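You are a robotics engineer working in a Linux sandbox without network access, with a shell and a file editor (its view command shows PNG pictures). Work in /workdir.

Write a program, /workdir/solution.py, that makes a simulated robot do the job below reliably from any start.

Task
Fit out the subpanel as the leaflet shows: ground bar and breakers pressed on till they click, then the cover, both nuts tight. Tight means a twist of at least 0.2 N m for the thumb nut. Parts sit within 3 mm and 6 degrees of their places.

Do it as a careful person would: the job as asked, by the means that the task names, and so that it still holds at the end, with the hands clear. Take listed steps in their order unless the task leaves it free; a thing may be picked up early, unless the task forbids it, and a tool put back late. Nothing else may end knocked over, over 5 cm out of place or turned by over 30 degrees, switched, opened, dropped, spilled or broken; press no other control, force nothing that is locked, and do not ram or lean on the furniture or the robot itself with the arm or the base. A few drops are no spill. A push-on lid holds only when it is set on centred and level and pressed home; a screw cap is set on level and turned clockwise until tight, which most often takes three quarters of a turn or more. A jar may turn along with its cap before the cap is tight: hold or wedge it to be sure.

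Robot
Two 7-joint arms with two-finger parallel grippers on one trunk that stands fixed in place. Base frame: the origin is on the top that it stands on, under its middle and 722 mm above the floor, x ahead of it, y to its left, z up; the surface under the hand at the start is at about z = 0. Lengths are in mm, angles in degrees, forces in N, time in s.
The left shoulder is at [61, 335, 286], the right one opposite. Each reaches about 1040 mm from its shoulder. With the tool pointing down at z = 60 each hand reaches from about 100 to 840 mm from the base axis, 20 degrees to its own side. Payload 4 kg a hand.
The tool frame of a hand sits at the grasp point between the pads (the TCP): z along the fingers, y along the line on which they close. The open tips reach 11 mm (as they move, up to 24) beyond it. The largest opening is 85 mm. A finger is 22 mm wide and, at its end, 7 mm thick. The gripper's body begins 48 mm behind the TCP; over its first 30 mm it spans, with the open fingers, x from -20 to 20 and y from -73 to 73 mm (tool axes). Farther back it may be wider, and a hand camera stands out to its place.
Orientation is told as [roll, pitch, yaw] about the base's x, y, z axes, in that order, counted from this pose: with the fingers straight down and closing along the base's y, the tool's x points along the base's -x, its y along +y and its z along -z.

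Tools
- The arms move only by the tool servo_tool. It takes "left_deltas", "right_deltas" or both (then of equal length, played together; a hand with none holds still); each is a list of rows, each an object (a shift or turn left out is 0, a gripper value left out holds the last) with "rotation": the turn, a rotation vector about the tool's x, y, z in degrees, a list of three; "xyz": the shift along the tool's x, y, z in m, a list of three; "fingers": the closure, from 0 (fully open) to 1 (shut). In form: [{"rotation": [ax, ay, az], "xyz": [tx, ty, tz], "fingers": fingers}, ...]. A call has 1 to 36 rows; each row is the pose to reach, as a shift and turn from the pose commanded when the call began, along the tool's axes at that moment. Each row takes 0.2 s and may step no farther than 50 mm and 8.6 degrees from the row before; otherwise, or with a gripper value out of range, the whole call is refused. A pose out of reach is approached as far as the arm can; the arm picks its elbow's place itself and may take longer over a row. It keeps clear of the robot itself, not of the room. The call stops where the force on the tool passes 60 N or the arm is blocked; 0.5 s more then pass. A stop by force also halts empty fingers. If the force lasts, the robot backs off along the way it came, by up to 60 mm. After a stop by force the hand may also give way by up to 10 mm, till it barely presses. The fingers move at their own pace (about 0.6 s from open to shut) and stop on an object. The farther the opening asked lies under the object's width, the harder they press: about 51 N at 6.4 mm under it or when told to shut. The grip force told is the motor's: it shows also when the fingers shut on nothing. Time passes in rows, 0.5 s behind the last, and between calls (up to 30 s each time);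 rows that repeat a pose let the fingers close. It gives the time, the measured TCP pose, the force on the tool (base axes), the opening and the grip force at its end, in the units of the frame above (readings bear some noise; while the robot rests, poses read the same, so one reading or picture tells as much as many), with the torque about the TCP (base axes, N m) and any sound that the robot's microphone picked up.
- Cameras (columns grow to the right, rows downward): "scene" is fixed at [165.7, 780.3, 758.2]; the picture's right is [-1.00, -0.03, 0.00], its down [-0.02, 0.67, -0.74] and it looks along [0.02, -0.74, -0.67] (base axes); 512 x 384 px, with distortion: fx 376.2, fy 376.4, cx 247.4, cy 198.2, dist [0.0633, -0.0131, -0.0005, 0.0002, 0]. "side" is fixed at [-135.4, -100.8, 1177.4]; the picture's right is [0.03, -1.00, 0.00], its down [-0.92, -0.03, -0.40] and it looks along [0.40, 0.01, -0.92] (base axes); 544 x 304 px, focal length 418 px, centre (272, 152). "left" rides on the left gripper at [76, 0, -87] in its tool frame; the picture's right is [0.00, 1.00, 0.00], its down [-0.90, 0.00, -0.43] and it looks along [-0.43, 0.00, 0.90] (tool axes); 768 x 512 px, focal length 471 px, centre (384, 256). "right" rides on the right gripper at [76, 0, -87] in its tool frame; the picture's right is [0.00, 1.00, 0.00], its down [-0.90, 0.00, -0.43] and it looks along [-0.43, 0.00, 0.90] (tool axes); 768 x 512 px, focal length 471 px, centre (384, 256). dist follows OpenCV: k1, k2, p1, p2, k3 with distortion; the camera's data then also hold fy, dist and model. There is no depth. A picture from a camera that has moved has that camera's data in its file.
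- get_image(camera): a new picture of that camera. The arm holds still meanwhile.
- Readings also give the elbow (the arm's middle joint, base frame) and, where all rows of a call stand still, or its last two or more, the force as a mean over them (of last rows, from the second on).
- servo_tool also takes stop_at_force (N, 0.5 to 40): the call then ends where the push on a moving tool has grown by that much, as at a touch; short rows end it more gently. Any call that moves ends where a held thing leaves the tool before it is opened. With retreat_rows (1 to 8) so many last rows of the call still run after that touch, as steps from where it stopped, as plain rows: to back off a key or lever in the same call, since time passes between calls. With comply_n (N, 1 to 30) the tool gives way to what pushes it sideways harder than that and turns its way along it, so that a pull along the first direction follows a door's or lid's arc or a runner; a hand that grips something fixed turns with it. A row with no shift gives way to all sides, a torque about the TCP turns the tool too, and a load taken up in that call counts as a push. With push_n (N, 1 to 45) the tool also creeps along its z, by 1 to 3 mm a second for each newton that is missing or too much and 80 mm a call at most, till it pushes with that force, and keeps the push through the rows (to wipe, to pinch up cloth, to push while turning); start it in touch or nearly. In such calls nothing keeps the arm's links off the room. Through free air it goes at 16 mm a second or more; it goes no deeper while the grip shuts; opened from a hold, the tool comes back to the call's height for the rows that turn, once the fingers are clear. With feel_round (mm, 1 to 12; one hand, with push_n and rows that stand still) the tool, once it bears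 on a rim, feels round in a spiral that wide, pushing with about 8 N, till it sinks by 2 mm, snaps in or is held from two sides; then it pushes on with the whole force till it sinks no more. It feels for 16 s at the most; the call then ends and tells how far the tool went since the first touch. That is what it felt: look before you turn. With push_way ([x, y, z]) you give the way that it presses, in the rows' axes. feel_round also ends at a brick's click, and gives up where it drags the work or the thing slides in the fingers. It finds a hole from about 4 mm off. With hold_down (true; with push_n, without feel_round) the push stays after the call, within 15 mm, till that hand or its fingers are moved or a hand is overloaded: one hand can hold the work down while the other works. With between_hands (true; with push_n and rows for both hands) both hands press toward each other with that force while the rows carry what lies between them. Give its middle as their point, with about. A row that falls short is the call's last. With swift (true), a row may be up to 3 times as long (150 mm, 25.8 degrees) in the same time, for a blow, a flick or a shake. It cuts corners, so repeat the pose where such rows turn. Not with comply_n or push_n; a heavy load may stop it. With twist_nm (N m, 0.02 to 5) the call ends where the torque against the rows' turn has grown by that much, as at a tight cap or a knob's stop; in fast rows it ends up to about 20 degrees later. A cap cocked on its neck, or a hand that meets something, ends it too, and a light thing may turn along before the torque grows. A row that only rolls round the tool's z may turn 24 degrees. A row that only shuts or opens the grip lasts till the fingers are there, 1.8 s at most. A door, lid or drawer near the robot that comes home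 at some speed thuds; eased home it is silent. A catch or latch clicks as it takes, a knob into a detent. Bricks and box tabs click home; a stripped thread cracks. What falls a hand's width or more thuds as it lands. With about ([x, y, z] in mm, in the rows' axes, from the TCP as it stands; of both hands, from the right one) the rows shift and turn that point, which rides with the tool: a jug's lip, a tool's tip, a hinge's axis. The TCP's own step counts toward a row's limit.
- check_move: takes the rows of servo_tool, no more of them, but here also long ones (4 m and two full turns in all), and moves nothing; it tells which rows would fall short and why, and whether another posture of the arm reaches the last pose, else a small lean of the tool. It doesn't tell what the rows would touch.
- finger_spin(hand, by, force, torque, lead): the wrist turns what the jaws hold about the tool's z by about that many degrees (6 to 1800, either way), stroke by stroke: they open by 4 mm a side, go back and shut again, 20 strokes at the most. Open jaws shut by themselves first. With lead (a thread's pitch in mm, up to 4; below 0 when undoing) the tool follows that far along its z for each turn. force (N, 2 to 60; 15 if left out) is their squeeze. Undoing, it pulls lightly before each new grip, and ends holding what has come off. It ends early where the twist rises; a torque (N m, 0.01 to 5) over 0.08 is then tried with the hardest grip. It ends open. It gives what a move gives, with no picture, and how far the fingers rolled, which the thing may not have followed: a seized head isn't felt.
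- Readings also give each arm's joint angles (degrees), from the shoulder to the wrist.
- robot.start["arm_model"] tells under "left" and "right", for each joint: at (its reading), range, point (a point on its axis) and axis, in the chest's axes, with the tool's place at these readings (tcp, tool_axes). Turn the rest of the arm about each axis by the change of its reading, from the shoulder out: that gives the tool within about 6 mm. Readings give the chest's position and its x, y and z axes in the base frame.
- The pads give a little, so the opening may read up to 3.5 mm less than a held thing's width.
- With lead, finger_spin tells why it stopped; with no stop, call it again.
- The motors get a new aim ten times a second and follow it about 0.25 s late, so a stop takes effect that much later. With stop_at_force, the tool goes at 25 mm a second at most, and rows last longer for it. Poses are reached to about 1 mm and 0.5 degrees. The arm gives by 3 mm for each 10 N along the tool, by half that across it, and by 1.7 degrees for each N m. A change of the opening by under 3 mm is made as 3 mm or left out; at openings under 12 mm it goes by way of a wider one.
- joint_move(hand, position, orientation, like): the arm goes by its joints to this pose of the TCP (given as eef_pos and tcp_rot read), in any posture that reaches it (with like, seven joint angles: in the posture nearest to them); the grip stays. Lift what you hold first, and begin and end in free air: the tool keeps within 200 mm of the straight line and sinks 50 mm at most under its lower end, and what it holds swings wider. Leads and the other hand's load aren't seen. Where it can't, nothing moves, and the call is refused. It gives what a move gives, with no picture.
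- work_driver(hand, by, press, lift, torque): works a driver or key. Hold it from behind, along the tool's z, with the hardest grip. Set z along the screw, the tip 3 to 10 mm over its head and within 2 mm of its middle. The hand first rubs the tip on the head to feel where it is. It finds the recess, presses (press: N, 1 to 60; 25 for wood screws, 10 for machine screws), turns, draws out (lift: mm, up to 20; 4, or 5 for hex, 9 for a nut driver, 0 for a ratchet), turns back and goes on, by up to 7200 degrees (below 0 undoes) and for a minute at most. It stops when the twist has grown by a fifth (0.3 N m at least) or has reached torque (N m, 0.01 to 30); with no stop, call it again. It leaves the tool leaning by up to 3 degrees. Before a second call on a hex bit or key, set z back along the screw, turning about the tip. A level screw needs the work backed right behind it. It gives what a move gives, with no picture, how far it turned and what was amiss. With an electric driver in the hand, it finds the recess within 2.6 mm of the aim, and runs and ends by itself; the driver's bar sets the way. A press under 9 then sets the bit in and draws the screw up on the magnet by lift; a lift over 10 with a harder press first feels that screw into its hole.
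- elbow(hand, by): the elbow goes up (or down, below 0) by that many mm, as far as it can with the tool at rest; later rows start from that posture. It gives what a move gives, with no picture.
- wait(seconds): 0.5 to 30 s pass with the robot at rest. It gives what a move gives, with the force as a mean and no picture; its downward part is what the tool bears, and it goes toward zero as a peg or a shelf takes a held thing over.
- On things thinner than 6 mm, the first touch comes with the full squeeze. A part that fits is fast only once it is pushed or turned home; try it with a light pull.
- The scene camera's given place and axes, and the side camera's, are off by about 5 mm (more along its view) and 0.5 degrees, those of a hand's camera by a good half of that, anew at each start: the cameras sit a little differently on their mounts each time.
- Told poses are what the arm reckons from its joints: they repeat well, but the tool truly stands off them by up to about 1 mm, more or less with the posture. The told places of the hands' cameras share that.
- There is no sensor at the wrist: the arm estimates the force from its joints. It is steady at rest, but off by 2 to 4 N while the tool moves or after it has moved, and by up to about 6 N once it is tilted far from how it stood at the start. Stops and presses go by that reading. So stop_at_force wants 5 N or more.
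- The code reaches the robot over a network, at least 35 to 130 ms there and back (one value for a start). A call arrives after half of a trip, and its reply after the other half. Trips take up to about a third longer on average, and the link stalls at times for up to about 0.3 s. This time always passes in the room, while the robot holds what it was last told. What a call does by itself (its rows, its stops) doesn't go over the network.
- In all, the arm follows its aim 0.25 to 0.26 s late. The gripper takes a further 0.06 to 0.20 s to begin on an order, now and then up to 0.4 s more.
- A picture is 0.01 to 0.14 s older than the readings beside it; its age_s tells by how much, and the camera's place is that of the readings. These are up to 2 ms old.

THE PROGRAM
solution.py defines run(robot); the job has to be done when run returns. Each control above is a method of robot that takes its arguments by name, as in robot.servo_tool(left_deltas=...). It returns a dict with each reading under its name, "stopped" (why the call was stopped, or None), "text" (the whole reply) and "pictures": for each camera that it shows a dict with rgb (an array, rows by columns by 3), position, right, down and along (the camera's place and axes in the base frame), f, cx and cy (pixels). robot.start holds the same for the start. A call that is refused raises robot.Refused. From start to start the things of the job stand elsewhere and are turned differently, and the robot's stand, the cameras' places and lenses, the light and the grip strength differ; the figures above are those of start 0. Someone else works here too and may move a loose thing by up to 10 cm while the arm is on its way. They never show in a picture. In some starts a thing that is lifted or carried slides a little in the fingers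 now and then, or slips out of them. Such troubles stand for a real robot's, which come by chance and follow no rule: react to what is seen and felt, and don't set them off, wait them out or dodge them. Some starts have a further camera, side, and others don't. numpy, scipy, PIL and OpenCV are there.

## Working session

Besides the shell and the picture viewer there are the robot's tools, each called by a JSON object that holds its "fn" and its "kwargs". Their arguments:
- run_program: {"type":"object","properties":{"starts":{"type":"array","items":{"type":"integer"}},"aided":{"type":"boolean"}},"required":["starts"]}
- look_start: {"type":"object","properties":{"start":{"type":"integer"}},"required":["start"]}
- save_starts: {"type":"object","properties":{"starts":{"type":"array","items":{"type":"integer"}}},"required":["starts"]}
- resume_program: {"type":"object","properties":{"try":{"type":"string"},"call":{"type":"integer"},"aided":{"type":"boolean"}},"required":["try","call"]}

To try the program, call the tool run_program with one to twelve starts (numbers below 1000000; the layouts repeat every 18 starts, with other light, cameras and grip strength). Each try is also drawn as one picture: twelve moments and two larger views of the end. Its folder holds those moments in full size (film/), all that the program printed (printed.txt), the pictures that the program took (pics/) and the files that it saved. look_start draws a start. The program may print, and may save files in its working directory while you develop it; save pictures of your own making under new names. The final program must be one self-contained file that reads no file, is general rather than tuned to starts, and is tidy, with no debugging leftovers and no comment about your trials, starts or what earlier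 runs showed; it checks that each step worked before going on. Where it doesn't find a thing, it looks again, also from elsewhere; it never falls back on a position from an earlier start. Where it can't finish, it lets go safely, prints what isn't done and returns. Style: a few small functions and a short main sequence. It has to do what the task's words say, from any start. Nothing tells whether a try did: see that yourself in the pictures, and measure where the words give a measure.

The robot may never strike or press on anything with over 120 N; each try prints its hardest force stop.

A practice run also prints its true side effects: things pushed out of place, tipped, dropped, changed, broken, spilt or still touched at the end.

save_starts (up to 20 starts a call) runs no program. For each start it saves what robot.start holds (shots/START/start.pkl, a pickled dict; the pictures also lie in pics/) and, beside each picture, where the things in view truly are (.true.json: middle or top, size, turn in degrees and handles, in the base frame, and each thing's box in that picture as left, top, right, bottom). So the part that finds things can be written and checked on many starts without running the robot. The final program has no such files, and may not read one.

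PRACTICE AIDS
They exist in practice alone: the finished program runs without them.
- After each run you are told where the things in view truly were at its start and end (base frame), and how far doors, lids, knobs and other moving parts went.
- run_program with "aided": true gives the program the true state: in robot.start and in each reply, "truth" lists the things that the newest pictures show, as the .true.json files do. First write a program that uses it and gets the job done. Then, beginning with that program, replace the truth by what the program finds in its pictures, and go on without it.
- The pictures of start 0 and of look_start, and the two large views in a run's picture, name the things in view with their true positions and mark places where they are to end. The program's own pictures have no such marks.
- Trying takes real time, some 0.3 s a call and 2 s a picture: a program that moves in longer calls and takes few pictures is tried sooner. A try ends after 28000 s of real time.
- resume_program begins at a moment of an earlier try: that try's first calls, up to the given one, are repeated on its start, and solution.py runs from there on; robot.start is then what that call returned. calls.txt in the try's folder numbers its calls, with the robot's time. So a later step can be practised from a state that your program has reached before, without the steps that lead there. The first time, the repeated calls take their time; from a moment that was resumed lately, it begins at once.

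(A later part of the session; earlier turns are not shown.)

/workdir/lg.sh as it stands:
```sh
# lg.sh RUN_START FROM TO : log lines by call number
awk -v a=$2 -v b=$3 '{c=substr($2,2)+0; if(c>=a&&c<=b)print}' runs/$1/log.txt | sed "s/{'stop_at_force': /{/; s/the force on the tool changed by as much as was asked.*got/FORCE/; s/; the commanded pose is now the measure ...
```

```bash
cd /workdir
cat runs/017_start101/log.txt | cut -c1-420; for s in 98 104 106 107 99 105 90 93 94 95 103; do echo == $s; grep -E "PRINT|pop|thud|crack|REFUSED|STOPPED|ASKEW|feel_round" runs/017_start$s/log.txt | grep -v "fitted out" | cut -c1-125; done
```

```text
     1 c1     servo l [538.6, -63.9, 369.9, -0.2, -0.2, 0.0] F [-1.2, 0.0, -1.0] T 0.1 w 85.0   ['left hand out of reach, approached as far as the arm can: row 4 (row 4: joint 6 at its end (1 is at the shoulder); short by 10.0 mm and 0.0 degrees)']
     1 c1 PRINT Not done: the left hand did not arrive: it fell short; not fitted: ground bar, 40 A breaker, 20 A breaker, 20 A breaker, 20 A breaker, 15 A breaker, 15 A breaker, 15 A breaker, cover, thumb nut, thumb nut
     4 c2     joint l [434.7, 123.5, 570.2, -12.2, -1.6, 43.7] F [-0.2, 0.6, 0.8] T 0.06 w 85.0   
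     6 c3     joint l [346.7, 254.7, 598.4, -15.4, -5.3, 52.6] F [0.1, -0.8, 1.8] T 0.12 w 85.0   
     8 c4     joint l [228.7, 329.0, 578.6, -17.5, -9.7, 61.5] F [-0.2, 0.9, 1.8] T 0.09 w 85.0   
    10 c5     joint r [228.7, -328.3, 578.4, -17.5, -9.9, 61.6] F [1.5, -2.3, -1.4] T 0.0 w 85.0   
    10 c5 END cpu 0.28
== 98
   386 c175 PRINT Setback: the fingers missed the 40 A breaker.
   402 c182 PRINT Setback: the 40 A breaker does not lie as expected.
  1078 c506     servo r [591.2, -25.2, 88.9, -0.5, 1.1, -179.9] F [-2.8, -0.6, 3.6] T 0.28 w 42.0 {'push_n': 10, 'feel_round'
== 104
   212 c85 PRINT Setback: the fingers missed the ground bar.
   220 c89 PRINT Setback: the ground bar does not lie as expected.
   732 c346     servo l [618.3, -78.4, 101.5, 1.1, -5.1, 1.6] F [-1.2, 0.7, 1.3] T -0.09 w 41.9 {'push_n': 10, 'feel_round': 
   750 c348     servo l [620.9, -84.3, 97.8, 0.1, -7.9, -0.9] F [1.5, -0.8, 7.2] T -0.28 w 41.9 {'push_n': 10, 'feel_round': 
   767 c359     servo l [619.1, -77.1, 100.3, 2.0, -3.6, 2.0] F [-0.2, 0.3, 0.7] T 0.14 w 41.9 {'push_n': 10, 'feel_round': 2
   778 c361     servo l [614.8, -77.0, 88.0, -0.2, -2.8, 0.0] F [-0.3, 0.2, 1.5] T 0.07 w 41.9 {'push_n': 10, 'feel_round': 3
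== 106
   300 c126    REFUSED left the ground bar slipped out [28.0, 32.0, -2.0, 113.0, 12.0, 79.0, 8.0] [] w 0.0
   300 c127 PRINT Setback: the ground bar slipped out.
   363 c153 PRINT Setback: something is in the way on the bench.
   757 c320     servo r [273.0, 7.4, 88.9, 0.3, 0.7, -89.0] F [0.2, -1.9, 7.0] T -0.06 w 41.9 {'push_n': 10, 'feel_round': 2}
  1187 c546 PRINT Setback: the fingers missed the 15 A breaker.
  1204 c553 PRINT Setback: the 15 A breaker does not lie as expected.
  1342 c619    REFUSED left the 15 A breaker slipped out [18.0, 45.0, -0.0, 94.0, 43.0, 79.0, -108.0] [18.0, 45.0, -0.0, 94.0
  1342 c620 PRINT Setback: the 15 A breaker slipped out.
  1363 c634   ASKEW 15 A 3 [278.0, -43.0, 83.0] [271.8, -42.5, 16.4, -0.9, 0.2, -88.7] 0.35
  1363 c634   ASKEW 15 A 3 [278.0, -94.0, 82.0] [269.3, -94.7, 16.0, -3.3, -0.9, -88.8] 0.36
  1468 c684    REFUSED left the 15 A breaker slipped out [-7.0, 22.0, -3.0, 118.0, 2.0, 39.0, 94.0] [] w 0.0
  1468 c685 PRINT Setback: the 15 A breaker slipped out.
  1482 c694   ASKEW 15 A 3 [424.0, 354.0, 67.0] [418.9, 354.1, 2.3, 0.4, -0.7, -94.7] 0.44
  1918 c883     servo l [298.7, -158.7, 104.4, 0.0, -1.2, -30.3] F [-0.9, 1.5, 1.1] T -0.03 w 26.9 {'push_n': 10, 'feel_round
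== 107
  1319 c673    STOPPED at [6.8, 64.9, 5.7, 38.3, -29.3, 45.4, -136.6] for [6.19, 44.51, 4.25, 41.85, -27.67, 44.95, -136.89] 
  1319 c673 PRINT Setback: the right arm was stopped: stopped (right hand): the arm was blocked; the commanded pose is now th
  1703 c832 PRINT Setback: the thumb nut sits askew in the fingers.
== 99
  1086 c496     servo l [274.2, -93.1, 89.8, 0.0, -0.0, 90.0] F [-2.2, 5.9, 6.3] T -0.1 w 42.0 {'push_n': 10, 'feel_round': 2
== 105
   593 c275     servo r [272.9, 256.8, 88.7, 0.7, 0.2, -88.5] F [2.6, 2.3, 5.0] T -0.15 w 42.0 {'push_n': 10, 'feel_round': 2
   764 c356     servo r [273.8, 229.8, 88.6, 0.0, 1.1, -89.4] F [1.2, 3.3, 5.4] T -0.03 w 42.0 {'push_n': 10, 'feel_round': 2
  1041 c498     servo r [272.8, 202.8, 133.7, -0.5, 2.2, -90.5] F [-3.0, 0.0, -2.8] T 0.06 w 42.0 {'push_n': 10, 'feel_round'
  1047 c500     servo r [274.6, 205.1, 89.1, -0.2, 1.0, -90.9] F [-0.3, -0.2, 0.0] T 0.09 w 42.0 {'push_n': 10, 'feel_round':
  1709 c839     servo l [299.3, 90.8, 104.9, -0.7, -0.1, 60.6] F [-0.5, -1.8, 1.9] T 0.13 w 26.0 {'push_n': 10, 'feel_round':
== 90
   367 c156    REFUSED left the ground bar slipped out [5.0, 36.0, 1.0, 84.0, -1.0, 59.0, -73.0] [20.0, 37.0, 2.0, 80.0, -1.0
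   367 c157 PRINT Setback: the ground bar slipped out.
   400 c170 PRINT Setback: the fingers missed the ground bar.
   419 c177 PRINT Setback: the ground bar does not lie as expected.
   448 c185    REFUSED left the ground bar slipped out [-4.0, 32.0, 2.0, 106.0, -2.0, 43.0, -63.0] [] w 0.0
   448 c186 PRINT Setback: the ground bar slipped out.
   532 c222    REFUSED left the ground bar slipped out [2.0, 55.0, -3.0, 74.0, -30.0, 84.0, 143.0] [] w 0.0
   532 c223 PRINT Setback: the ground bar slipped out.
   588 c246 PRINT Setback: something is in the way on the bench.
   859 c386    REFUSED left the 20 A breaker slipped out [60.0, 19.0, 12.0, 122.0, -23.0, 47.0, -49.0] [37.0, 23.0, 9.0, 114.
   859 c387 PRINT Setback: the 20 A breaker slipped out.
   938 c422    REFUSED left the 20 A breaker slipped out [55.0, 23.0, 0.0, 117.0, -0.0, 40.0, -100.0] [] w 12.1
   938 c423 PRINT Setback: the 20 A breaker slipped out.
   986 c441    REFUSED right the 20 A breaker slipped out [67.0, 30.0, 1.0, 111.0, -1.0, 39.0, -105.0] [] w 6.0
   986 c442 PRINT Setback: the 20 A breaker slipped out.
  1511 c700    REFUSED left the 15 A breaker slipped out [6.0, 48.0, -4.0, 77.0, -32.0, 81.0, -6.0] [5.0, 52.0, 0.0, 74.0, -3
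  1511 c701 PRINT Setback: the 15 A breaker slipped out.
  1608 c749     servo l [274.7, -190.9, 107.1, -2.6, 2.0, 90.1] F [-1.7, -1.1, 0.8] T 0.16 w 42.0 {'push_n': 10, 'feel_round'
  1614 c751     servo l [272.9, -190.9, 95.0, -1.3, 2.5, 90.1] F [-1.7, -1.0, -0.3] T 0.07 w 42.0 {'push_n': 10, 'feel_round'
  1913 c913    REFUSED right the thumb nut slipped out [58.0, 54.0, -1.0, 51.0, 1.0, 74.0, 115.0] [55.0, 45.0, -1.0, 68.0, 1.
  1913 c914 PRINT Setback: the thumb nut slipped out.
  2386 c1107 PRINT Setback: something is in the way on the bench.
  2454 c1140     servo r [298.6, -308.3, 104.4, 1.1, -0.8, -59.8] F [0.0, -1.0, 0.8] T 0.36 w 26.4 {'push_n': 10, 'feel_round
== 93
   220 c90 PRINT Setback: the fingers missed the ground bar.
   247 c97 PRINT Setback: the ground bar does not lie as expected.
  1171 c554     servo l [275.1, -290.3, 101.3, -2.3, 2.2, 90.0] F [-1.0, -0.6, 0.4] T 0.12 w 42.0 {'push_n': 10, 'feel_round'
  1178 c556     servo l [273.4, -290.1, 88.9, -0.7, 2.8, 90.2] F [-2.4, -1.9, 0.0] T 0.14 w 42.0 {'push_n': 10, 'feel_round':
== 94
   418 c181 PRINT Setback: the fingers missed the 40 A breaker.
   435 c188 PRINT Setback: the 40 A breaker does not lie as expected.
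  1032 c484     servo l [276.2, -91.1, 100.9, -5.6, 1.8, 90.1] F [-2.1, 0.2, 2.7] T -0.02 w 42.0 {'push_n': 10, 'feel_round':
  1037 c486     servo l [277.3, -90.9, 101.2, -5.1, 1.6, 90.0] F [-1.2, -0.1, 1.0] T 0.01 w 42.0 {'push_n': 10, 'feel_round':
  1756 c822     servo r [300.3, -209.7, 104.4, -0.4, -1.6, 118.8] F [0.7, -5.1, 11.0] T -0.06 w 26.8 {'push_n': 10, 'feel_rou
== 95
   320 c140 PRINT Setback: the ground bar sits askew in the fingers.
   464 c209 PRINT Setback: the fingers missed the 40 A breaker.
   470 c213 PRINT Setback: the 40 A breaker does not lie as expected.
   625 c280    REFUSED right the 40 A breaker slipped out [90.0, 35.0, -0.0, 95.0, 0.0, 50.0, -90.0] [] w 18.1
   625 c281 PRINT Setback: the 40 A breaker slipped out.
  1061 c499    REFUSED left the 20 A breaker slipped out [24.0, 32.0, 2.0, 100.0, -2.0, 48.0, -67.0] [] w 27.9
  1061 c500 PRINT Setback: the 20 A breaker slipped out.
  1254 c589     servo l [275.1, -193.2, 88.2, -0.1, 0.3, -90.9] F [-1.2, 3.3, 10.0] T 0.1 w 42.0 {'push_n': 10, 'feel_round':
  1373 c636 PRINT Setback: something is in the way on the bench.
== 103
  1026 c497     servo l [275.3, -91.0, 101.3, 2.3, -3.6, -90.1] F [-1.1, 1.6, -0.9] T -0.01 w 42.0 {'push_n': 10, 'feel_round
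  1032 c499     servo l [272.1, -90.5, 88.7, 1.5, -4.3, -89.7] F [-0.3, -1.3, -0.1] T -0.14 w 42.0 {'push_n': 10, 'feel_round
```

View /workdir/runs/017_start105/film.png

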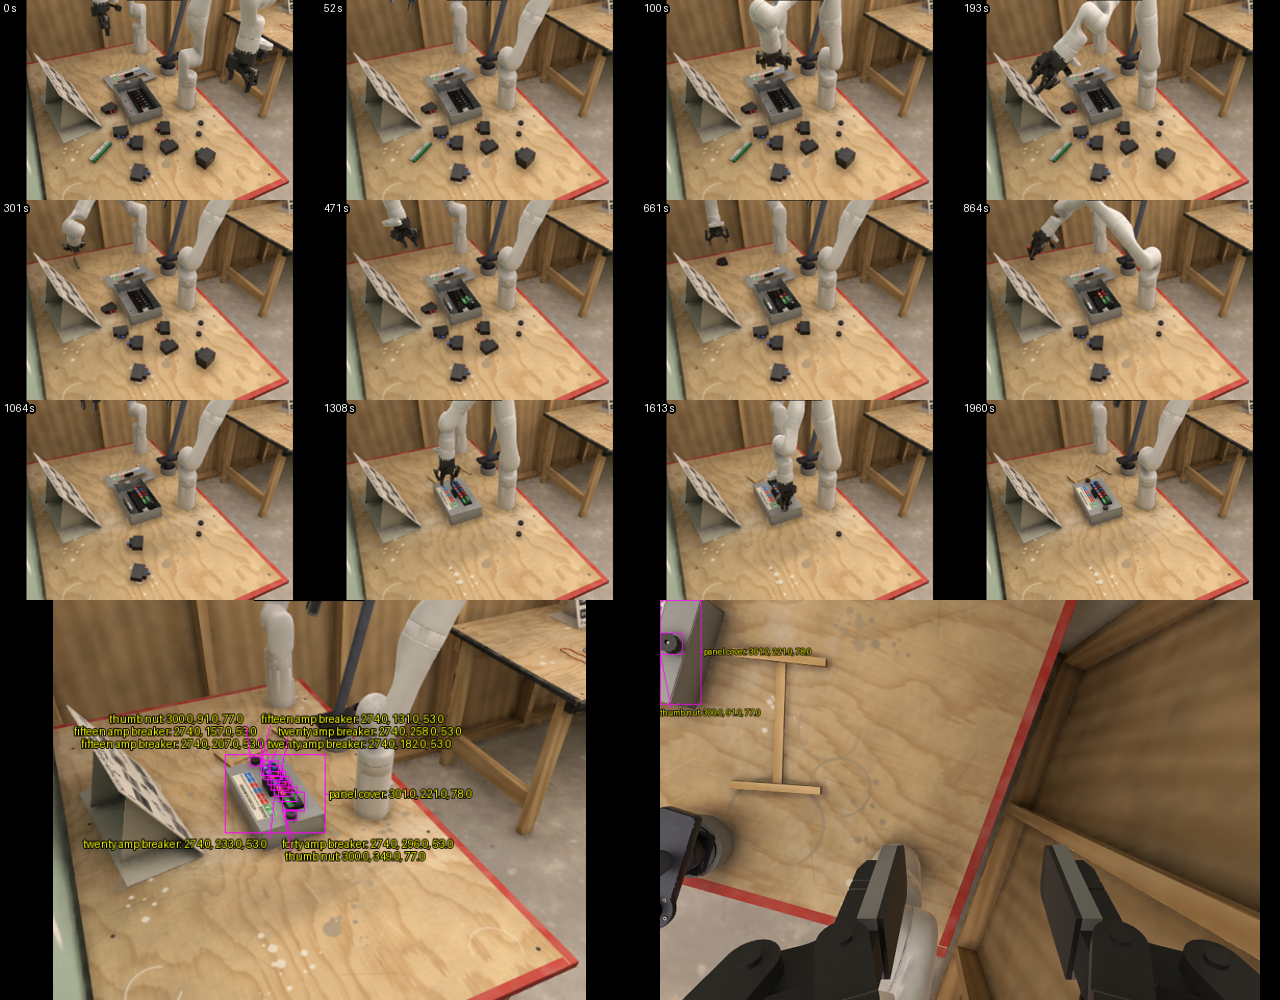

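```bash
cd /workdir && echo 107; sh lg.sh 017_start107 660 682 150; echo; sh lg.sh 017_start107 824 834 150; echo 106; sh lg.sh 017_start106 146 155 150; echo 90; sh lg.sh 017_start90 240 247 150;  sh lg.sh 017_start90 1100 1108 150; echo 95; sh lg.sh 017_start95 629 637 150
```

```text
107
 1291 c660 servo r [717.0 -76.6 88.5 -0.3 8.6 179.9] F [4.8 0.2 -0.5] T 0.13 w 42.0 
 1292 c661 servo r [717.1 -76.6 88.5 -0.3 8.5 180.0] F [-0.1 -1.9 0.9] T 0.07 w 48.0 
 1295 c662 servo r [709.1 -76.6 179.4 -0.3 8.6 179.9] F [0.1 -1.6 -1.8] T -0.09 w 48.4 
 1295 c662 PLAN cover right w59 sp16 lean 39/40 cost 191 [926.4 -163.6 12.9 -0.7 -2.0 -56.6] -> [270.0 -240.0 0.0 0.0 0.0 135.0] cpu 1
 1297 c663 servo r [708.9 -76.5 178.3 -0.3 8.5 179.9] F [-0.7 -1.5 -1.9] T -0.06 w 75.2 
 1301 c664 joint r [799.4 -97.4 147.6 -21.9 -7.7 111.5] F [-0.9 -1.4 -0.3] T -0.11 w 75.2 
 1304 c665 joint r [895.3 -180.6 138.4 -2.8 -39.5 35.2] F [-2.4 -1.7 1.6] T -0.05 w 75.2 
 1304 c666 pic 82 right
 1304 c666 seen cove 0.84 d2.4;
 1306 c667 servo r [895.2 -180.5 138.3 -2.8 -39.5 35.3] F [-2.4 -1.6 1.6] T -0.06 w 75.2 
 1307 c668 servo r [895.7 -179.4 137.2 -2.8 -39.5 35.3] F [-1.6 -1.9 0.5] T -0.12 w 75.2 
 1312 c669 servo r [928.1 -160.0 37.3 -2.8 -39.5 35.3] F [-3.0 -1.9 1.1] T -0.09 w 75.2 {10} 
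 1314 c670 servo r [928.2 -159.9 38.2 -2.9 -39.5 35.3] F [-2.8 -1.4 0.8] T -0.07 w 60.1 
 1317 c671 servo r [928.4 -160.0 140.0 -2.6 -39.6 35.3] F [-4.1 -3.9 -3.6] T 0.04 w 60.1 
 1317 c672 pic 83 right
 1317 c672 HELD cove met 0.91 moved [0.5 0.1 0.4 0.0 0.0 -0.0]
 1319 c673 STOPPED at [6.8 64.9 5.7 38.3 -29.3 45.4 -136.6] for [6.19 44.51 4.25 41.85 -27.67 44.95 -136.89] gles: [6.8 64.9 5.7 38.3 -29.3 45.4 -136.
 1319 c673 joint r [905.3 -168.1 146.2 -2.1 -37.5 35.1] F [-1.9 -0.5 -5.6] T -0.12 w 60.1 stopped (right hand): the arm was blocked 
 1319 c673 PRINT Setback: the right arm was stopped: stopped (right hand): the arm was blocked.
 1320 c674 servo r [888.6 -172.6 63.1 3.7 -33.4 30.5] F [3.9 -0.1 0.5] T -0.06 w 60.7 stopped in row 1 (right hand): the arm was blocked 
 1321 c675 servo r [873.2 -177.7 70.7 7.6 -29.3 27.5] F [-3.5 -4.0 -1.5] T -0.04 w 60.5 
 1325 c676 joint r [801.4 -131.4 228.3 -8.7 -29.3 61.4] F [-3.5 -3.0 -2.7] T 0.01 w 60.5 
 1328 c677 joint r [650.7 -89.6 222.9 -13.3 -9.2 115.1] F [-1.4 -2.2 -3.6] T -0.15 w 60.5 
 1330 c678 joint r [496.4 -100.3 224.6 -1.6 -1.9 169.0] F [-0.6 2.4 -5.7] T 0.02 w 60.5 
 1333 c679 joint r [361.9 -159.2 235.8 5.1 -13.0 -135.7] F [-0.3 -0.8 -4.6] T -0.03 w 60.5 
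 1335 c680 joint r [268.6 -241.8 132.9 -0.5 -39.9 -134.8] F [2.1 0.3 -5.4] T -0.01 w 60.5 
 1340 c681 servo r [269.6 -241.4 25.9 -0.2 -40.2 -134.9] F [3.1 2.5 -0.8] T 0.01 w 60.1 {8} stopped in row 24 (right hand): FORCE 
 1341 c682 servo r [269.4 -241.5 25.9 -0.2 -40.2 -134.9] F [2.9 2.3 -2.9] T -0.02 w 60.1 

 1689 c824 joint r [358.6 -0.9 141.0 5.6 6.2 -120.3] F [-1.0 -0.8 0.6] T 0.02 w 42.0 
 1692 c825 joint r [298.3 -3.0 137.0 -0.0 9.9 -152.6] F [0.0 -1.1 0.0] T 0.1 w 42.0 
 1692 c826 pic 91 right
 1692 c826 seen thum 0.86 d2.5;
 1693 c827 servo r [298.4 -3.2 136.9 -0.0 9.9 -152.6] F [0.1 -0.9 0.3] T 0.11 w 42.0 
 1694 c828 servo r [298.4 -0.3 136.9 0.0 9.9 -154.9] F [-1.8 -1.5 -0.5] T -0.07 w 42.0 
 1699 c829 servo r [308.1 4.5 31.7 0.0 9.8 -154.8] F [-0.4 -0.9 0.5] T -0.04 w 42.0 {10} 
 1700 c830 servo r [308.0 4.6 32.0 0.0 9.9 -154.8] F [-0.1 -0.9 0.8] T -0.04 w 26.8 
 1703 c831 servo r [308.0 4.2 137.6 0.0 9.9 -154.9] F [-0.8 -1.0 -2.2] T 0.06 w 26.8 
 1703 c832 pic 92 right
 1703 c832 HELD thum met 0.82 moved [-1.1 -0.1 1.5 0.5 1.9 -0.4]
 1703 c832 PRINT Setback: the thumb nut sits askew in the fingers.
 1705 c833 servo r [307.8 4.3 137.0 0.0 9.9 -154.8] F [-0.6 -1.1 -2.4] T 0.07 w 26.8 
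 1707 c834 joint r [296.8 -0.1 138.1 0.4 8.0 179.4] F [-0.4 0.4 -1.2] T -0.06 w 26.8 
106
 348 c146 servo r [258.7 282.4 183.5 0.2 -44.9 133.9] F [0.7 -1.1 -2.7] T -0.16 w 12.2 
 348 c147 pic 29 right
 348 c147 HELD grou met 0.84 moved [8.2 -0.1 3.3 -0.4 2.7 0.2]
 352 c148 joint r [256.7 153.0 228.7 22.5 -28.3 104.1] F [0.2 -2.0 -2.6] T -0.09 w 12.2 
 355 c149 joint r [202.8 -16.2 171.7 28.9 14.7 73.5] F [0.0 -1.3 -0.9] T -0.1 w 12.2 
 357 c150 joint r [107.7 -131.6 142.2 -0.7 42.3 44.8] F [-0.2 -1.2 -0.7] T -0.2 w 12.2 
 357 c151 pic 30 right
 357 c151 HELD grou met 0.84 moved [-0.0 -0.1 -0.0 0.1 0.0 -0.1]
 358 c152 servo r [108.0 -131.4 142.1 -0.5 42.3 45.0] F [-0.1 -1.2 -0.6] T -0.21 w 12.2 
 363 c153 servo r [107.6 -130.8 57.0 -0.5 42.3 44.9] F [-1.8 0.0 0.6] T 0.0 w 0.0 {8} stopped in row 24 (right hand): FORCE 
 363 c153 LOWER grou gap 19.97 off [0.1 -0.8 20.0 0.1 -0.1 0.1]
 363 c153 PRINT Setback: something is in the way on the bench.
 364 c154 servo r [108.4 -131.5 57.0 -0.5 42.3 45.0] F [-1.4 0.0 -0.1] T 0.0 w 0.0 
 366 c155 servo r [108.4 -131.4 131.0 -0.5 42.3 45.0] F [-0.5 -1.4 -0.1] T -0.2 w 0.0 
 366 c155 INSPECT [108.0 -132.0 57.0] 3 ['grou']
90
 574 c240 joint l [480.6 109.6 147.4 35.6 -29.8 167.8] F [-3.5 0.1 -1.2] T 0.27 w 32.5 
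 577 c241 joint l [456.1 95.3 161.2 45.3 0.3 134.6] F [-2.5 0.3 -2.2] T 0.26 w 32.5 
 580 c242 joint l [429.6 84.0 173.6 35.0 30.9 101.1] F [-2.8 -0.6 -2.2] T 0.23 w 32.5 
 583 c243 joint l [401.7 74.4 183.8 -0.7 44.9 48.1] F [-0.7 -0.7 -2.3] T 0.11 w 32.5 
 583 c244 pic 44 left
 583 c244 HELD grou met 0.82 moved [1.3 0.6 0.2 0.3 0.2 -0.4]
 584 c245 servo l [402.6 75.3 183.8 -0.7 44.8 47.7] F [-1.5 -0.6 -1.7] T 0.1 w 32.5 
 588 c246 servo l [402.9 74.7 133.9 -0.6 45.2 47.7] F [-2.2 -0.4 -0.3] T 0.19 w 32.0 {8} stopped in row 15 (left hand): FORCE 
 588 c246 LOWER grou gap 56.18 off [-56.4 -0.2 0.3 -0.0 0.3 -0.3]
 588 c246 PRINT Setback: something is in the way on the bench.
 589 c247 servo l [402.7 74.8 134.0 -1.1 45.1 47.3] F [-2.9 -0.2 -0.5] T 0.15 w 32.0 
 2367 c1100 joint l [315.5 101.8 173.0 -14.6 -37.5 57.0] F [-0.7 1.5 1.3] T -0.14 w 26.4 
 2370 c1101 joint l [287.9 135.3 140.8 18.6 -23.5 33.9] F [0.4 -1.0 1.5] T 0.26 w 26.4 
 2373 c1102 joint l [259.1 114.4 133.7 24.7 8.8 23.5] F [-0.8 -2.2 -0.5] T -0.15 w 26.4 
 2376 c1103 joint l [272.3 57.7 164.5 -2.0 36.1 2.4] F [-4.3 -1.6 -2.4] T -0.15 w 26.4 
 2377 c1104 joint l [223.9 60.0 132.6 0.2 45.0 0.3] F [-2.6 -2.7 0.1] T -0.16 w 26.4 
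 2377 c1105 pic 142 left
 2377 c1105 HELD thum met 0.62 moved [-2.0 0.0 12.6 -0.3 -17.6 -0.9]
 2381 c1106 servo l [245.9 59.8 132.2 -36.6 89.1 -37.1] F [-7.4 -0.8 -1.9] T 0.07 w 26.4 
 2386 c1107 servo l [245.4 59.9 51.7 -22.6 88.9 -23.1] F [-6.6 -2.1 -0.7] T -0.16 w 26.4 {8} stopped in row 22 (left hand): FORCE 
 2386 c1107 LOWER thum gap 26.21 off [0.3 -0.0 26.1 0.1 -0.1 0.2]
 2386 c1107 PRINT Setback: something is in the way on the bench.
 2387 c1108 servo l [245.5 59.8 51.7 -22.7 88.9 -23.2] F [-6.2 -2.3 -1.2] T -0.18 w 26.4 
95
 1356 c629 pic 85 left
 1356 c629 HELD 15 A met 0.78 moved [-0.4 -0.9 0.4 0.4 -0.0 0.3]
 1360 c630 joint l [401.0 118.0 144.2 22.8 -10.6 75.4] F [-0.2 -1.7 -0.3] T -0.18 w 72.0 
 1362 c631 joint l [386.7 113.9 140.9 31.0 15.3 68.9] F [0.0 0.0 -0.2] T 0.18 w 72.0 
 1365 c632 joint l [406.7 100.7 157.9 20.2 43.2 59.6] F [0.4 -1.6 0.0] T 0.22 w 72.0 
 1367 c633 joint l [425.8 97.7 136.7 0.9 60.0 45.5] F [2.7 -1.6 -2.1] T 0.15 w 72.0 
 1367 c634 pic 86 left
 1367 c634 HELD 15 A met 0.82 moved [1.0 0.6 -0.2 -0.1 -0.1 -0.0]
 1368 c635 servo l [426.8 97.6 136.6 0.9 60.0 45.5] F [2.1 -1.7 -1.8] T 0.16 w 72.0 
 1373 c636 servo l [426.9 97.2 54.3 0.8 60.1 45.3] F [1.2 -2.3 0.3] T 0.01 w 72.0 {8} stopped in row 23 (left hand): FORCE 
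 1373 c636 LOWER 15 A gap 23.25 off [-0.3 -0.1 23.3 0.2 0.1 -0.3]
 1373 c636 PRINT Setback: something is in the way on the bench.
 1374 c637 servo l [426.8 97.2 54.3 0.8 60.1 45.3] F [1.2 -2.4 -0.1] T 0.02 w 72.0 
```

```bash
cd /workdir && sh lg.sh 017_start104 334 368 135; echo; sh lg.sh 017_start94 476 500 135; echo;  sh lg.sh 017_start103 490 505 135
```

```text
 712 c334 servo l [209.5 -120.9 176.8 0.0 -0.0 45.2] F [-0.7 0.6 -1.2] T -0.18 w 41.9 
 712 c335 pic 46 left
 712 c335 HELD 20 A met 0.84 moved [-0.4 -0.0 -0.2 -0.1 0.2 0.0]
 716 c336 joint l [476.9 -144.1 202.6 -0.9 -0.3 16.8] F [-0.2 -1.2 -1.4] T 0.01 w 41.9 
 719 c337 joint l [617.1 -76.4 176.0 0.0 -0.2 -0.2] F [-0.4 0.0 -1.3] T -0.06 w 41.9 
 719 c338 pic 47 left
 719 c338 HELD 20 A met 0.75 moved [-0.4 0.0 -0.2 0.1 -0.2 0.1]
 721 c339 servo l [617.1 -76.4 175.8 -0.0 -0.2 0.3] F [-0.6 0.2 -1.2] T -0.01 w 41.9 
 723 c340 servo l [616.2 -77.4 153.3 0.1 -0.0 0.3] F [-1.4 -0.1 -0.8] T -0.05 w 41.9 {8} 
 724 c341 servo l [616.2 -77.3 153.2 0.1 -0.0 0.3] F [-1.4 0.0 -1.0] T -0.06 w 41.9 
 724 c342 servo l [616.8 -76.1 152.6 0.1 -0.0 0.3] F [-1.1 0.0 -0.7] T -0.02 w 41.9 
 725 c343 servo l [616.3 -77.1 153.0 0.1 -0.0 0.3] F [-1.6 -0.5 -1.3] T -0.05 w 41.9 
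 727 c344 servo l [616.0 -76.7 149.8 0.1 0.1 0.3] F [-0.6 -0.4 1.2] T 0.08 w 41.9 {8} stopped in row 4 (left hand): FORCE 
 727 c344 LOWER 20 A gap 62.63 off [-0.6 0.4 62.6 0.0 0.0 0.1]
 728 c345 servo l [616.1 -76.6 149.8 0.0 0.1 0.3] F [-1.6 0.4 7.4] T 0.06 w 41.9 {'push_n': 10} 
 732 c346 servo l [618.3 -78.4 101.5 1.1 -5.1 1.6] F [-1.2 0.7 1.3] T -0.09 w 41.9 {'push_n': 10 'feel_round': 2} stopped in row 2 (lef
 733 c347 servo l [618.4 -78.5 101.5 1.2 -5.1 1.6] F [-2.9 1.6 7.5] T -0.08 w 41.9 {'push_n': 10} 
 750 c348 servo l [620.9 -84.3 97.8 0.1 -7.9 -0.9] F [1.5 -0.8 7.2] T -0.28 w 41.9 {'push_n': 10 'feel_round': 3} ['the left tool went 
 752 c349 servo l [619.3 -82.8 170.8 0.2 -7.2 -0.7] F [-0.7 -0.6 -1.8] T 0.12 w 41.9 
 752 c350 pic 48 left
 752 c350 HELD 20 A met 0.75 moved [-0.4 0.4 -0.4 -0.0 -0.5 0.1]
 754 c351 servo l [614.7 -76.0 166.1 0.3 1.1 0.6] F [-0.7 0.2 -0.7] T 0.0 w 41.9 
 755 c352 servo l [614.5 -76.0 148.4 0.3 1.1 0.6] F [-0.8 0.3 1.0] T -0.01 w 41.9 {8} 
 756 c353 servo l [616.3 -77.0 148.4 0.3 1.2 0.6] F [-2.1 0.9 1.7] T 0.03 w 41.9 
 757 c354 servo l [617.4 -77.2 147.5 0.3 1.1 0.6] F [-0.4 -0.3 -1.3] T 0.04 w 41.9 
 758 c355 servo l [616.7 -78.3 147.5 0.3 1.0 0.6] F [-0.9 0.0 -0.8] T 0.27 w 41.9 
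 759 c356 servo l [616.7 -76.8 148.3 0.3 0.9 0.6] F [-0.4 -0.6 -1.9] T -0.08 w 41.9 
 760 c357 servo l [616.3 -77.0 148.5 0.3 1.1 0.6] F [-1.4 -0.7 0.5] T 0.03 w 41.9 {8} stopped in row 3 (left hand): FORCE 
 760 c357 LOWER 20 A gap 61.69 off [-0.6 0.8 61.7 0.2 0.5 0.3]
 761 c358 servo l [616.4 -76.7 148.4 0.1 1.2 0.6] F [-2.1 0.4 6.5] T 0.01 w 41.9 {'push_n': 10} 
 767 c359 servo l [619.1 -77.1 100.3 2.0 -3.6 2.0] F [-0.2 0.3 0.7] T 0.14 w 41.9 {'push_n': 10 'feel_round': 2} stopped in row 2 (left
 768 c360 servo l [618.9 -77.4 100.3 2.2 -3.6 2.0] F [-2.3 1.7 7.0] T 0.15 w 41.9 {'push_n': 10} 
 778 c361 servo l [614.8 -77.0 88.0 -0.2 -2.8 0.0] F [-0.3 0.2 1.5] T 0.07 w 41.9 {'push_n': 10 'feel_round': 3} stopped in row 2 (left
 779 c362 servo l [614.8 -77.1 87.9 -0.2 -2.8 0.0] F [-0.9 0.4 3.8] T 0.07 w 41.9 
 780 c363 servo l [614.8 -77.2 87.8 -0.1 -2.8 0.0] F [-1.9 0.9 6.4] T 0.06 w 41.9 
 781 c364 servo l [614.9 -77.2 87.7 -0.1 -2.8 0.0] F [-2.7 1.6 9.1] T 0.05 w 41.9 
 782 c365 servo l [614.9 -77.3 87.6 -0.1 -2.8 0.0] F [-3.4 2.3 11.6] T 0.05 w 41.9 
 783 c366 servo l [614.8 -77.2 87.5 -0.1 -3.0 0.0] F [-3.2 2.8 14.6] T 0.12 w 41.9 
 784 c367 servo l [614.6 -77.3 87.3 -0.1 -3.0 0.0] F [-4.1 3.5 17.0] T 0.11 w 41.9 
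 786 c368 servo l [614.6 -77.4 87.1 -0.1 -3.0 0.0] F [-5.0 4.2 19.7] T 0.12 w 41.9 

 1016 c476 joint l [272.7 -92.9 176.8 0.0 -0.3 89.7] F [0.3 0.5 0.1] T 0.09 w 42.0 
 1016 c477 pic 63 left
 1016 c477 HELD 15 A met 0.72 moved [-1.0 0.4 0.0 0.0 -0.9 -0.2]
 1018 c478 servo l [274.8 -92.8 176.0 -0.2 0.6 89.8] F [-1.4 -0.4 0.3] T 0.06 w 42.0 
 1020 c479 servo l [275.1 -92.6 153.3 -0.2 0.6 89.8] F [-1.3 -0.1 1.2] T 0.2 w 42.0 {8} 
 1021 c480 servo l [273.9 -92.8 154.1 -0.2 0.6 89.8] F [-1.3 -0.8 0.5] T 0.17 w 42.0 
 1022 c481 servo l [274.1 -92.8 153.6 -0.2 0.6 89.8] F [-1.2 -0.9 0.4] T 0.16 w 42.0 
 1023 c482 servo l [274.0 -92.9 149.5 -0.1 0.6 89.7] F [0.1 -0.4 0.9] T 0.02 w 42.0 {8} stopped in row 4 (left hand): FORCE 
 1023 c482 LOWER 15 A gap 61.74 off [0.0 -0.4 61.7 0.2 0.0 -0.3]
 1024 c483 servo l [274.3 -92.9 149.4 0.1 0.7 89.7] F [0.0 1.7 8.4] T -0.03 w 42.0 {'push_n': 10} 
 1032 c484 servo l [276.2 -91.1 100.9 -5.6 1.8 90.1] F [-2.1 0.2 2.7] T -0.02 w 42.0 {'push_n': 10 'feel_round': 2} stopped in row 2 (l
 1033 c485 servo l [276.2 -91.1 100.9 -5.6 1.7 90.1] F [-2.9 1.7 8.4] T -0.01 w 42.0 {'push_n': 10} 
 1037 c486 servo l [277.3 -90.9 101.2 -5.1 1.6 90.0] F [-1.2 -0.1 1.0] T 0.01 w 42.0 {'push_n': 10 'feel_round': 3} stopped in row 2 (l
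 1038 c487 servo l [277.5 -91.0 177.2 -5.1 1.6 90.0] F [0.1 -0.4 -2.2] T 0.01 w 42.0 
 1038 c488 pic 64 left
 1038 c488 HELD 15 A met 0.72 moved [-0.3 -0.3 0.1 0.1 0.6 0.1]
 1041 c489 servo l [274.9 -93.5 177.8 0.3 0.4 90.0] F [-1.2 1.4 -0.7] T 0.06 w 42.0 
 1042 c490 servo l [274.4 -93.5 154.0 0.2 0.4 89.9] F [0.0 0.1 0.6] T 0.01 w 42.0 {8} 
 1043 c491 servo l [273.9 -92.1 153.3 0.2 0.4 89.9] F [-0.4 -0.6 1.2] T 0.01 w 42.0 
 1044 c492 servo l [275.2 -93.2 154.1 0.2 0.4 90.0] F [-1.3 -0.7 -1.1] T 0.03 w 42.0 
 1045 c493 servo l [274.7 -92.9 153.5 0.2 0.4 89.9] F [-0.4 1.1 -0.3] T 0.04 w 42.0 
 1046 c494 servo l [274.7 -92.9 153.5 0.2 0.4 89.9] F [-0.5 0.9 -0.2] T 0.04 w 42.0 
 1049 c495 servo l [274.2 -92.5 106.5 0.2 0.4 89.9] F [0.2 -0.3 -0.2] T 0.03 w 42.0 {8} 
 1052 c496 servo l [274.5 -92.4 88.6 0.1 0.2 89.9] F [-1.5 0.0 2.6] T 0.1 w 42.0 {8} stopped in row 12 (left hand): FORCE 
 1052 c496 LOWER 15 A gap 0.73 off [-0.5 0.2 0.7 0.1 -0.2 -0.2]
 1053 c497 servo l [274.4 -92.6 88.5 0.0 0.1 90.0] F [-0.8 1.5 5.9] T 0.1 w 42.0 
 1054 c498 servo l [274.8 -92.8 88.5 0.1 0.1 89.9] F [-1.9 2.3 9.8] T 0.11 w 42.0 
 1056 c499 servo l [274.9 -92.6 88.5 0.1 0.2 89.9] F [-2.4 1.6 12.8] T 0.12 w 42.0 
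 1056 c500 servo l [274.8 -92.7 88.4 0.0 0.2 90.0] F [-2.2 2.6 16.6] T 0.14 w 42.0 

 1012 c490 joint l [354.2 -75.0 252.5 6.9 -6.1 -104.3] F [-1.8 0.0 -2.3] T -0.09 w 42.0 
 1014 c491 joint l [272.4 -92.2 175.5 -0.1 -0.1 -89.9] F [-1.0 0.2 -2.4] T -0.04 w 42.0 
 1014 c492 pic 63 left
 1014 c492 HELD 15 A met 0.73 moved [0.1 0.0 0.1 0.1 -0.6 -0.1]
 1016 c493 servo l [273.6 -92.4 175.8 -0.1 0.4 -90.4] F [-0.7 -1.8 -3.5] T -0.1 w 42.0 
 1017 c494 servo l [273.6 -92.4 154.0 -0.1 0.4 -90.4] F [-0.4 -0.9 -1.9] T -0.09 w 42.0 {8} 
 1019 c495 servo l [273.7 -92.5 149.5 -0.1 0.4 -90.4] F [-1.3 -1.1 0.4] T -0.04 w 42.0 {8} stopped in row 4 (left hand): FORCE 
 1019 c495 LOWER 15 A gap 61.32 off [0.3 0.2 61.3 -0.0 0.1 -0.1]
 1020 c496 servo l [273.8 -92.9 149.4 -0.1 0.6 -90.4] F [-2.3 0.3 9.6] T -0.03 w 42.0 {'push_n': 10} 
 1026 c497 servo l [275.3 -91.0 101.3 2.3 -3.6 -90.1] F [-1.1 1.6 -0.9] T -0.01 w 42.0 {'push_n': 10 'feel_round': 2} stopped in row 2 
 1027 c498 servo l [275.2 -91.1 101.3 2.3 -3.6 -90.1] F [-2.8 4.4 10.7] T -0.02 w 42.0 {'push_n': 10} 
 1032 c499 servo l [272.1 -90.5 88.7 1.5 -4.3 -89.7] F [-0.3 -1.3 -0.1] T -0.14 w 42.0 {'push_n': 10 'feel_round': 3} stopped in row 2 
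 1033 c500 servo l [272.2 -90.6 88.6 1.5 -4.3 -89.7] F [-0.6 -0.4 3.6] T -0.1 w 42.0 
 1034 c501 servo l [272.3 -90.6 88.5 1.5 -4.3 -89.7] F [-0.9 0.6 7.3] T -0.1 w 42.0 
 1035 c502 servo l [272.5 -90.8 88.4 1.4 -4.2 -89.7] F [-1.4 1.9 11.4] T -0.1 w 42.0 
 1036 c503 servo l [272.5 -90.6 88.3 1.4 -4.4 -89.7] F [-0.9 1.8 14.9] T -0.1 w 42.0 
 1037 c504 servo l [272.6 -90.7 88.3 1.3 -4.3 -89.7] F [-1.2 2.6 18.6] T -0.11 w 42.0 
 1038 c505 servo l [272.5 -90.8 88.3 1.2 -4.3 -89.7] F [-1.6 3.8 22.6] T -0.12 w 42.0 
```

```bash
cd /workdir; ls; wc -l src/*
```

```text
askew.txt
build.sh
cal1.py
cal2.py
cal3.py
data.py
dims1.py
dims2.py
dims3.py
dims4.py
dims5.py
dims6.py
e.py
ed.py
eng.py
k0.tmp
kin0.py
lg.sh
lib.py
meas.py
mk.sh
mock.py
mock0.py
mont.py
par1.pkl
pics
rp.py
runs
shots
solution.py
src
src_v1
src_v2
src_v3
src_v4
start0
sv
t1.py
t10.py
t11.py
t12.py
t13.py
t14.py
t15.py
t16.py
t17.py
t18.py
t19.py
t2.py
t20.py
t21.py
t22.py
t23.py
t24.py
t3.py
t4.py
t5.py
t6.py
t7.py
t8.py
t9.py
tri.py
truth.py
tw.py
v
xall.py
xall2.py
xall3.py
xl3.py
xl4.py
xlib.py
xlib2.py
  164 src/a_geometry.py
   68 src/b_parts.py
  185 src/c_arm.py
  301 src/d_vision.py
  176 src/e_kinds.py
  136 src/f_hand.py
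  246 src/g_bench.py
  132 src/h_plan.py
  320 src/i_job.py
   37 src/x_survey.py
    7 src/y_modes.py
   90 src/z_dev.py
 1862 total
```

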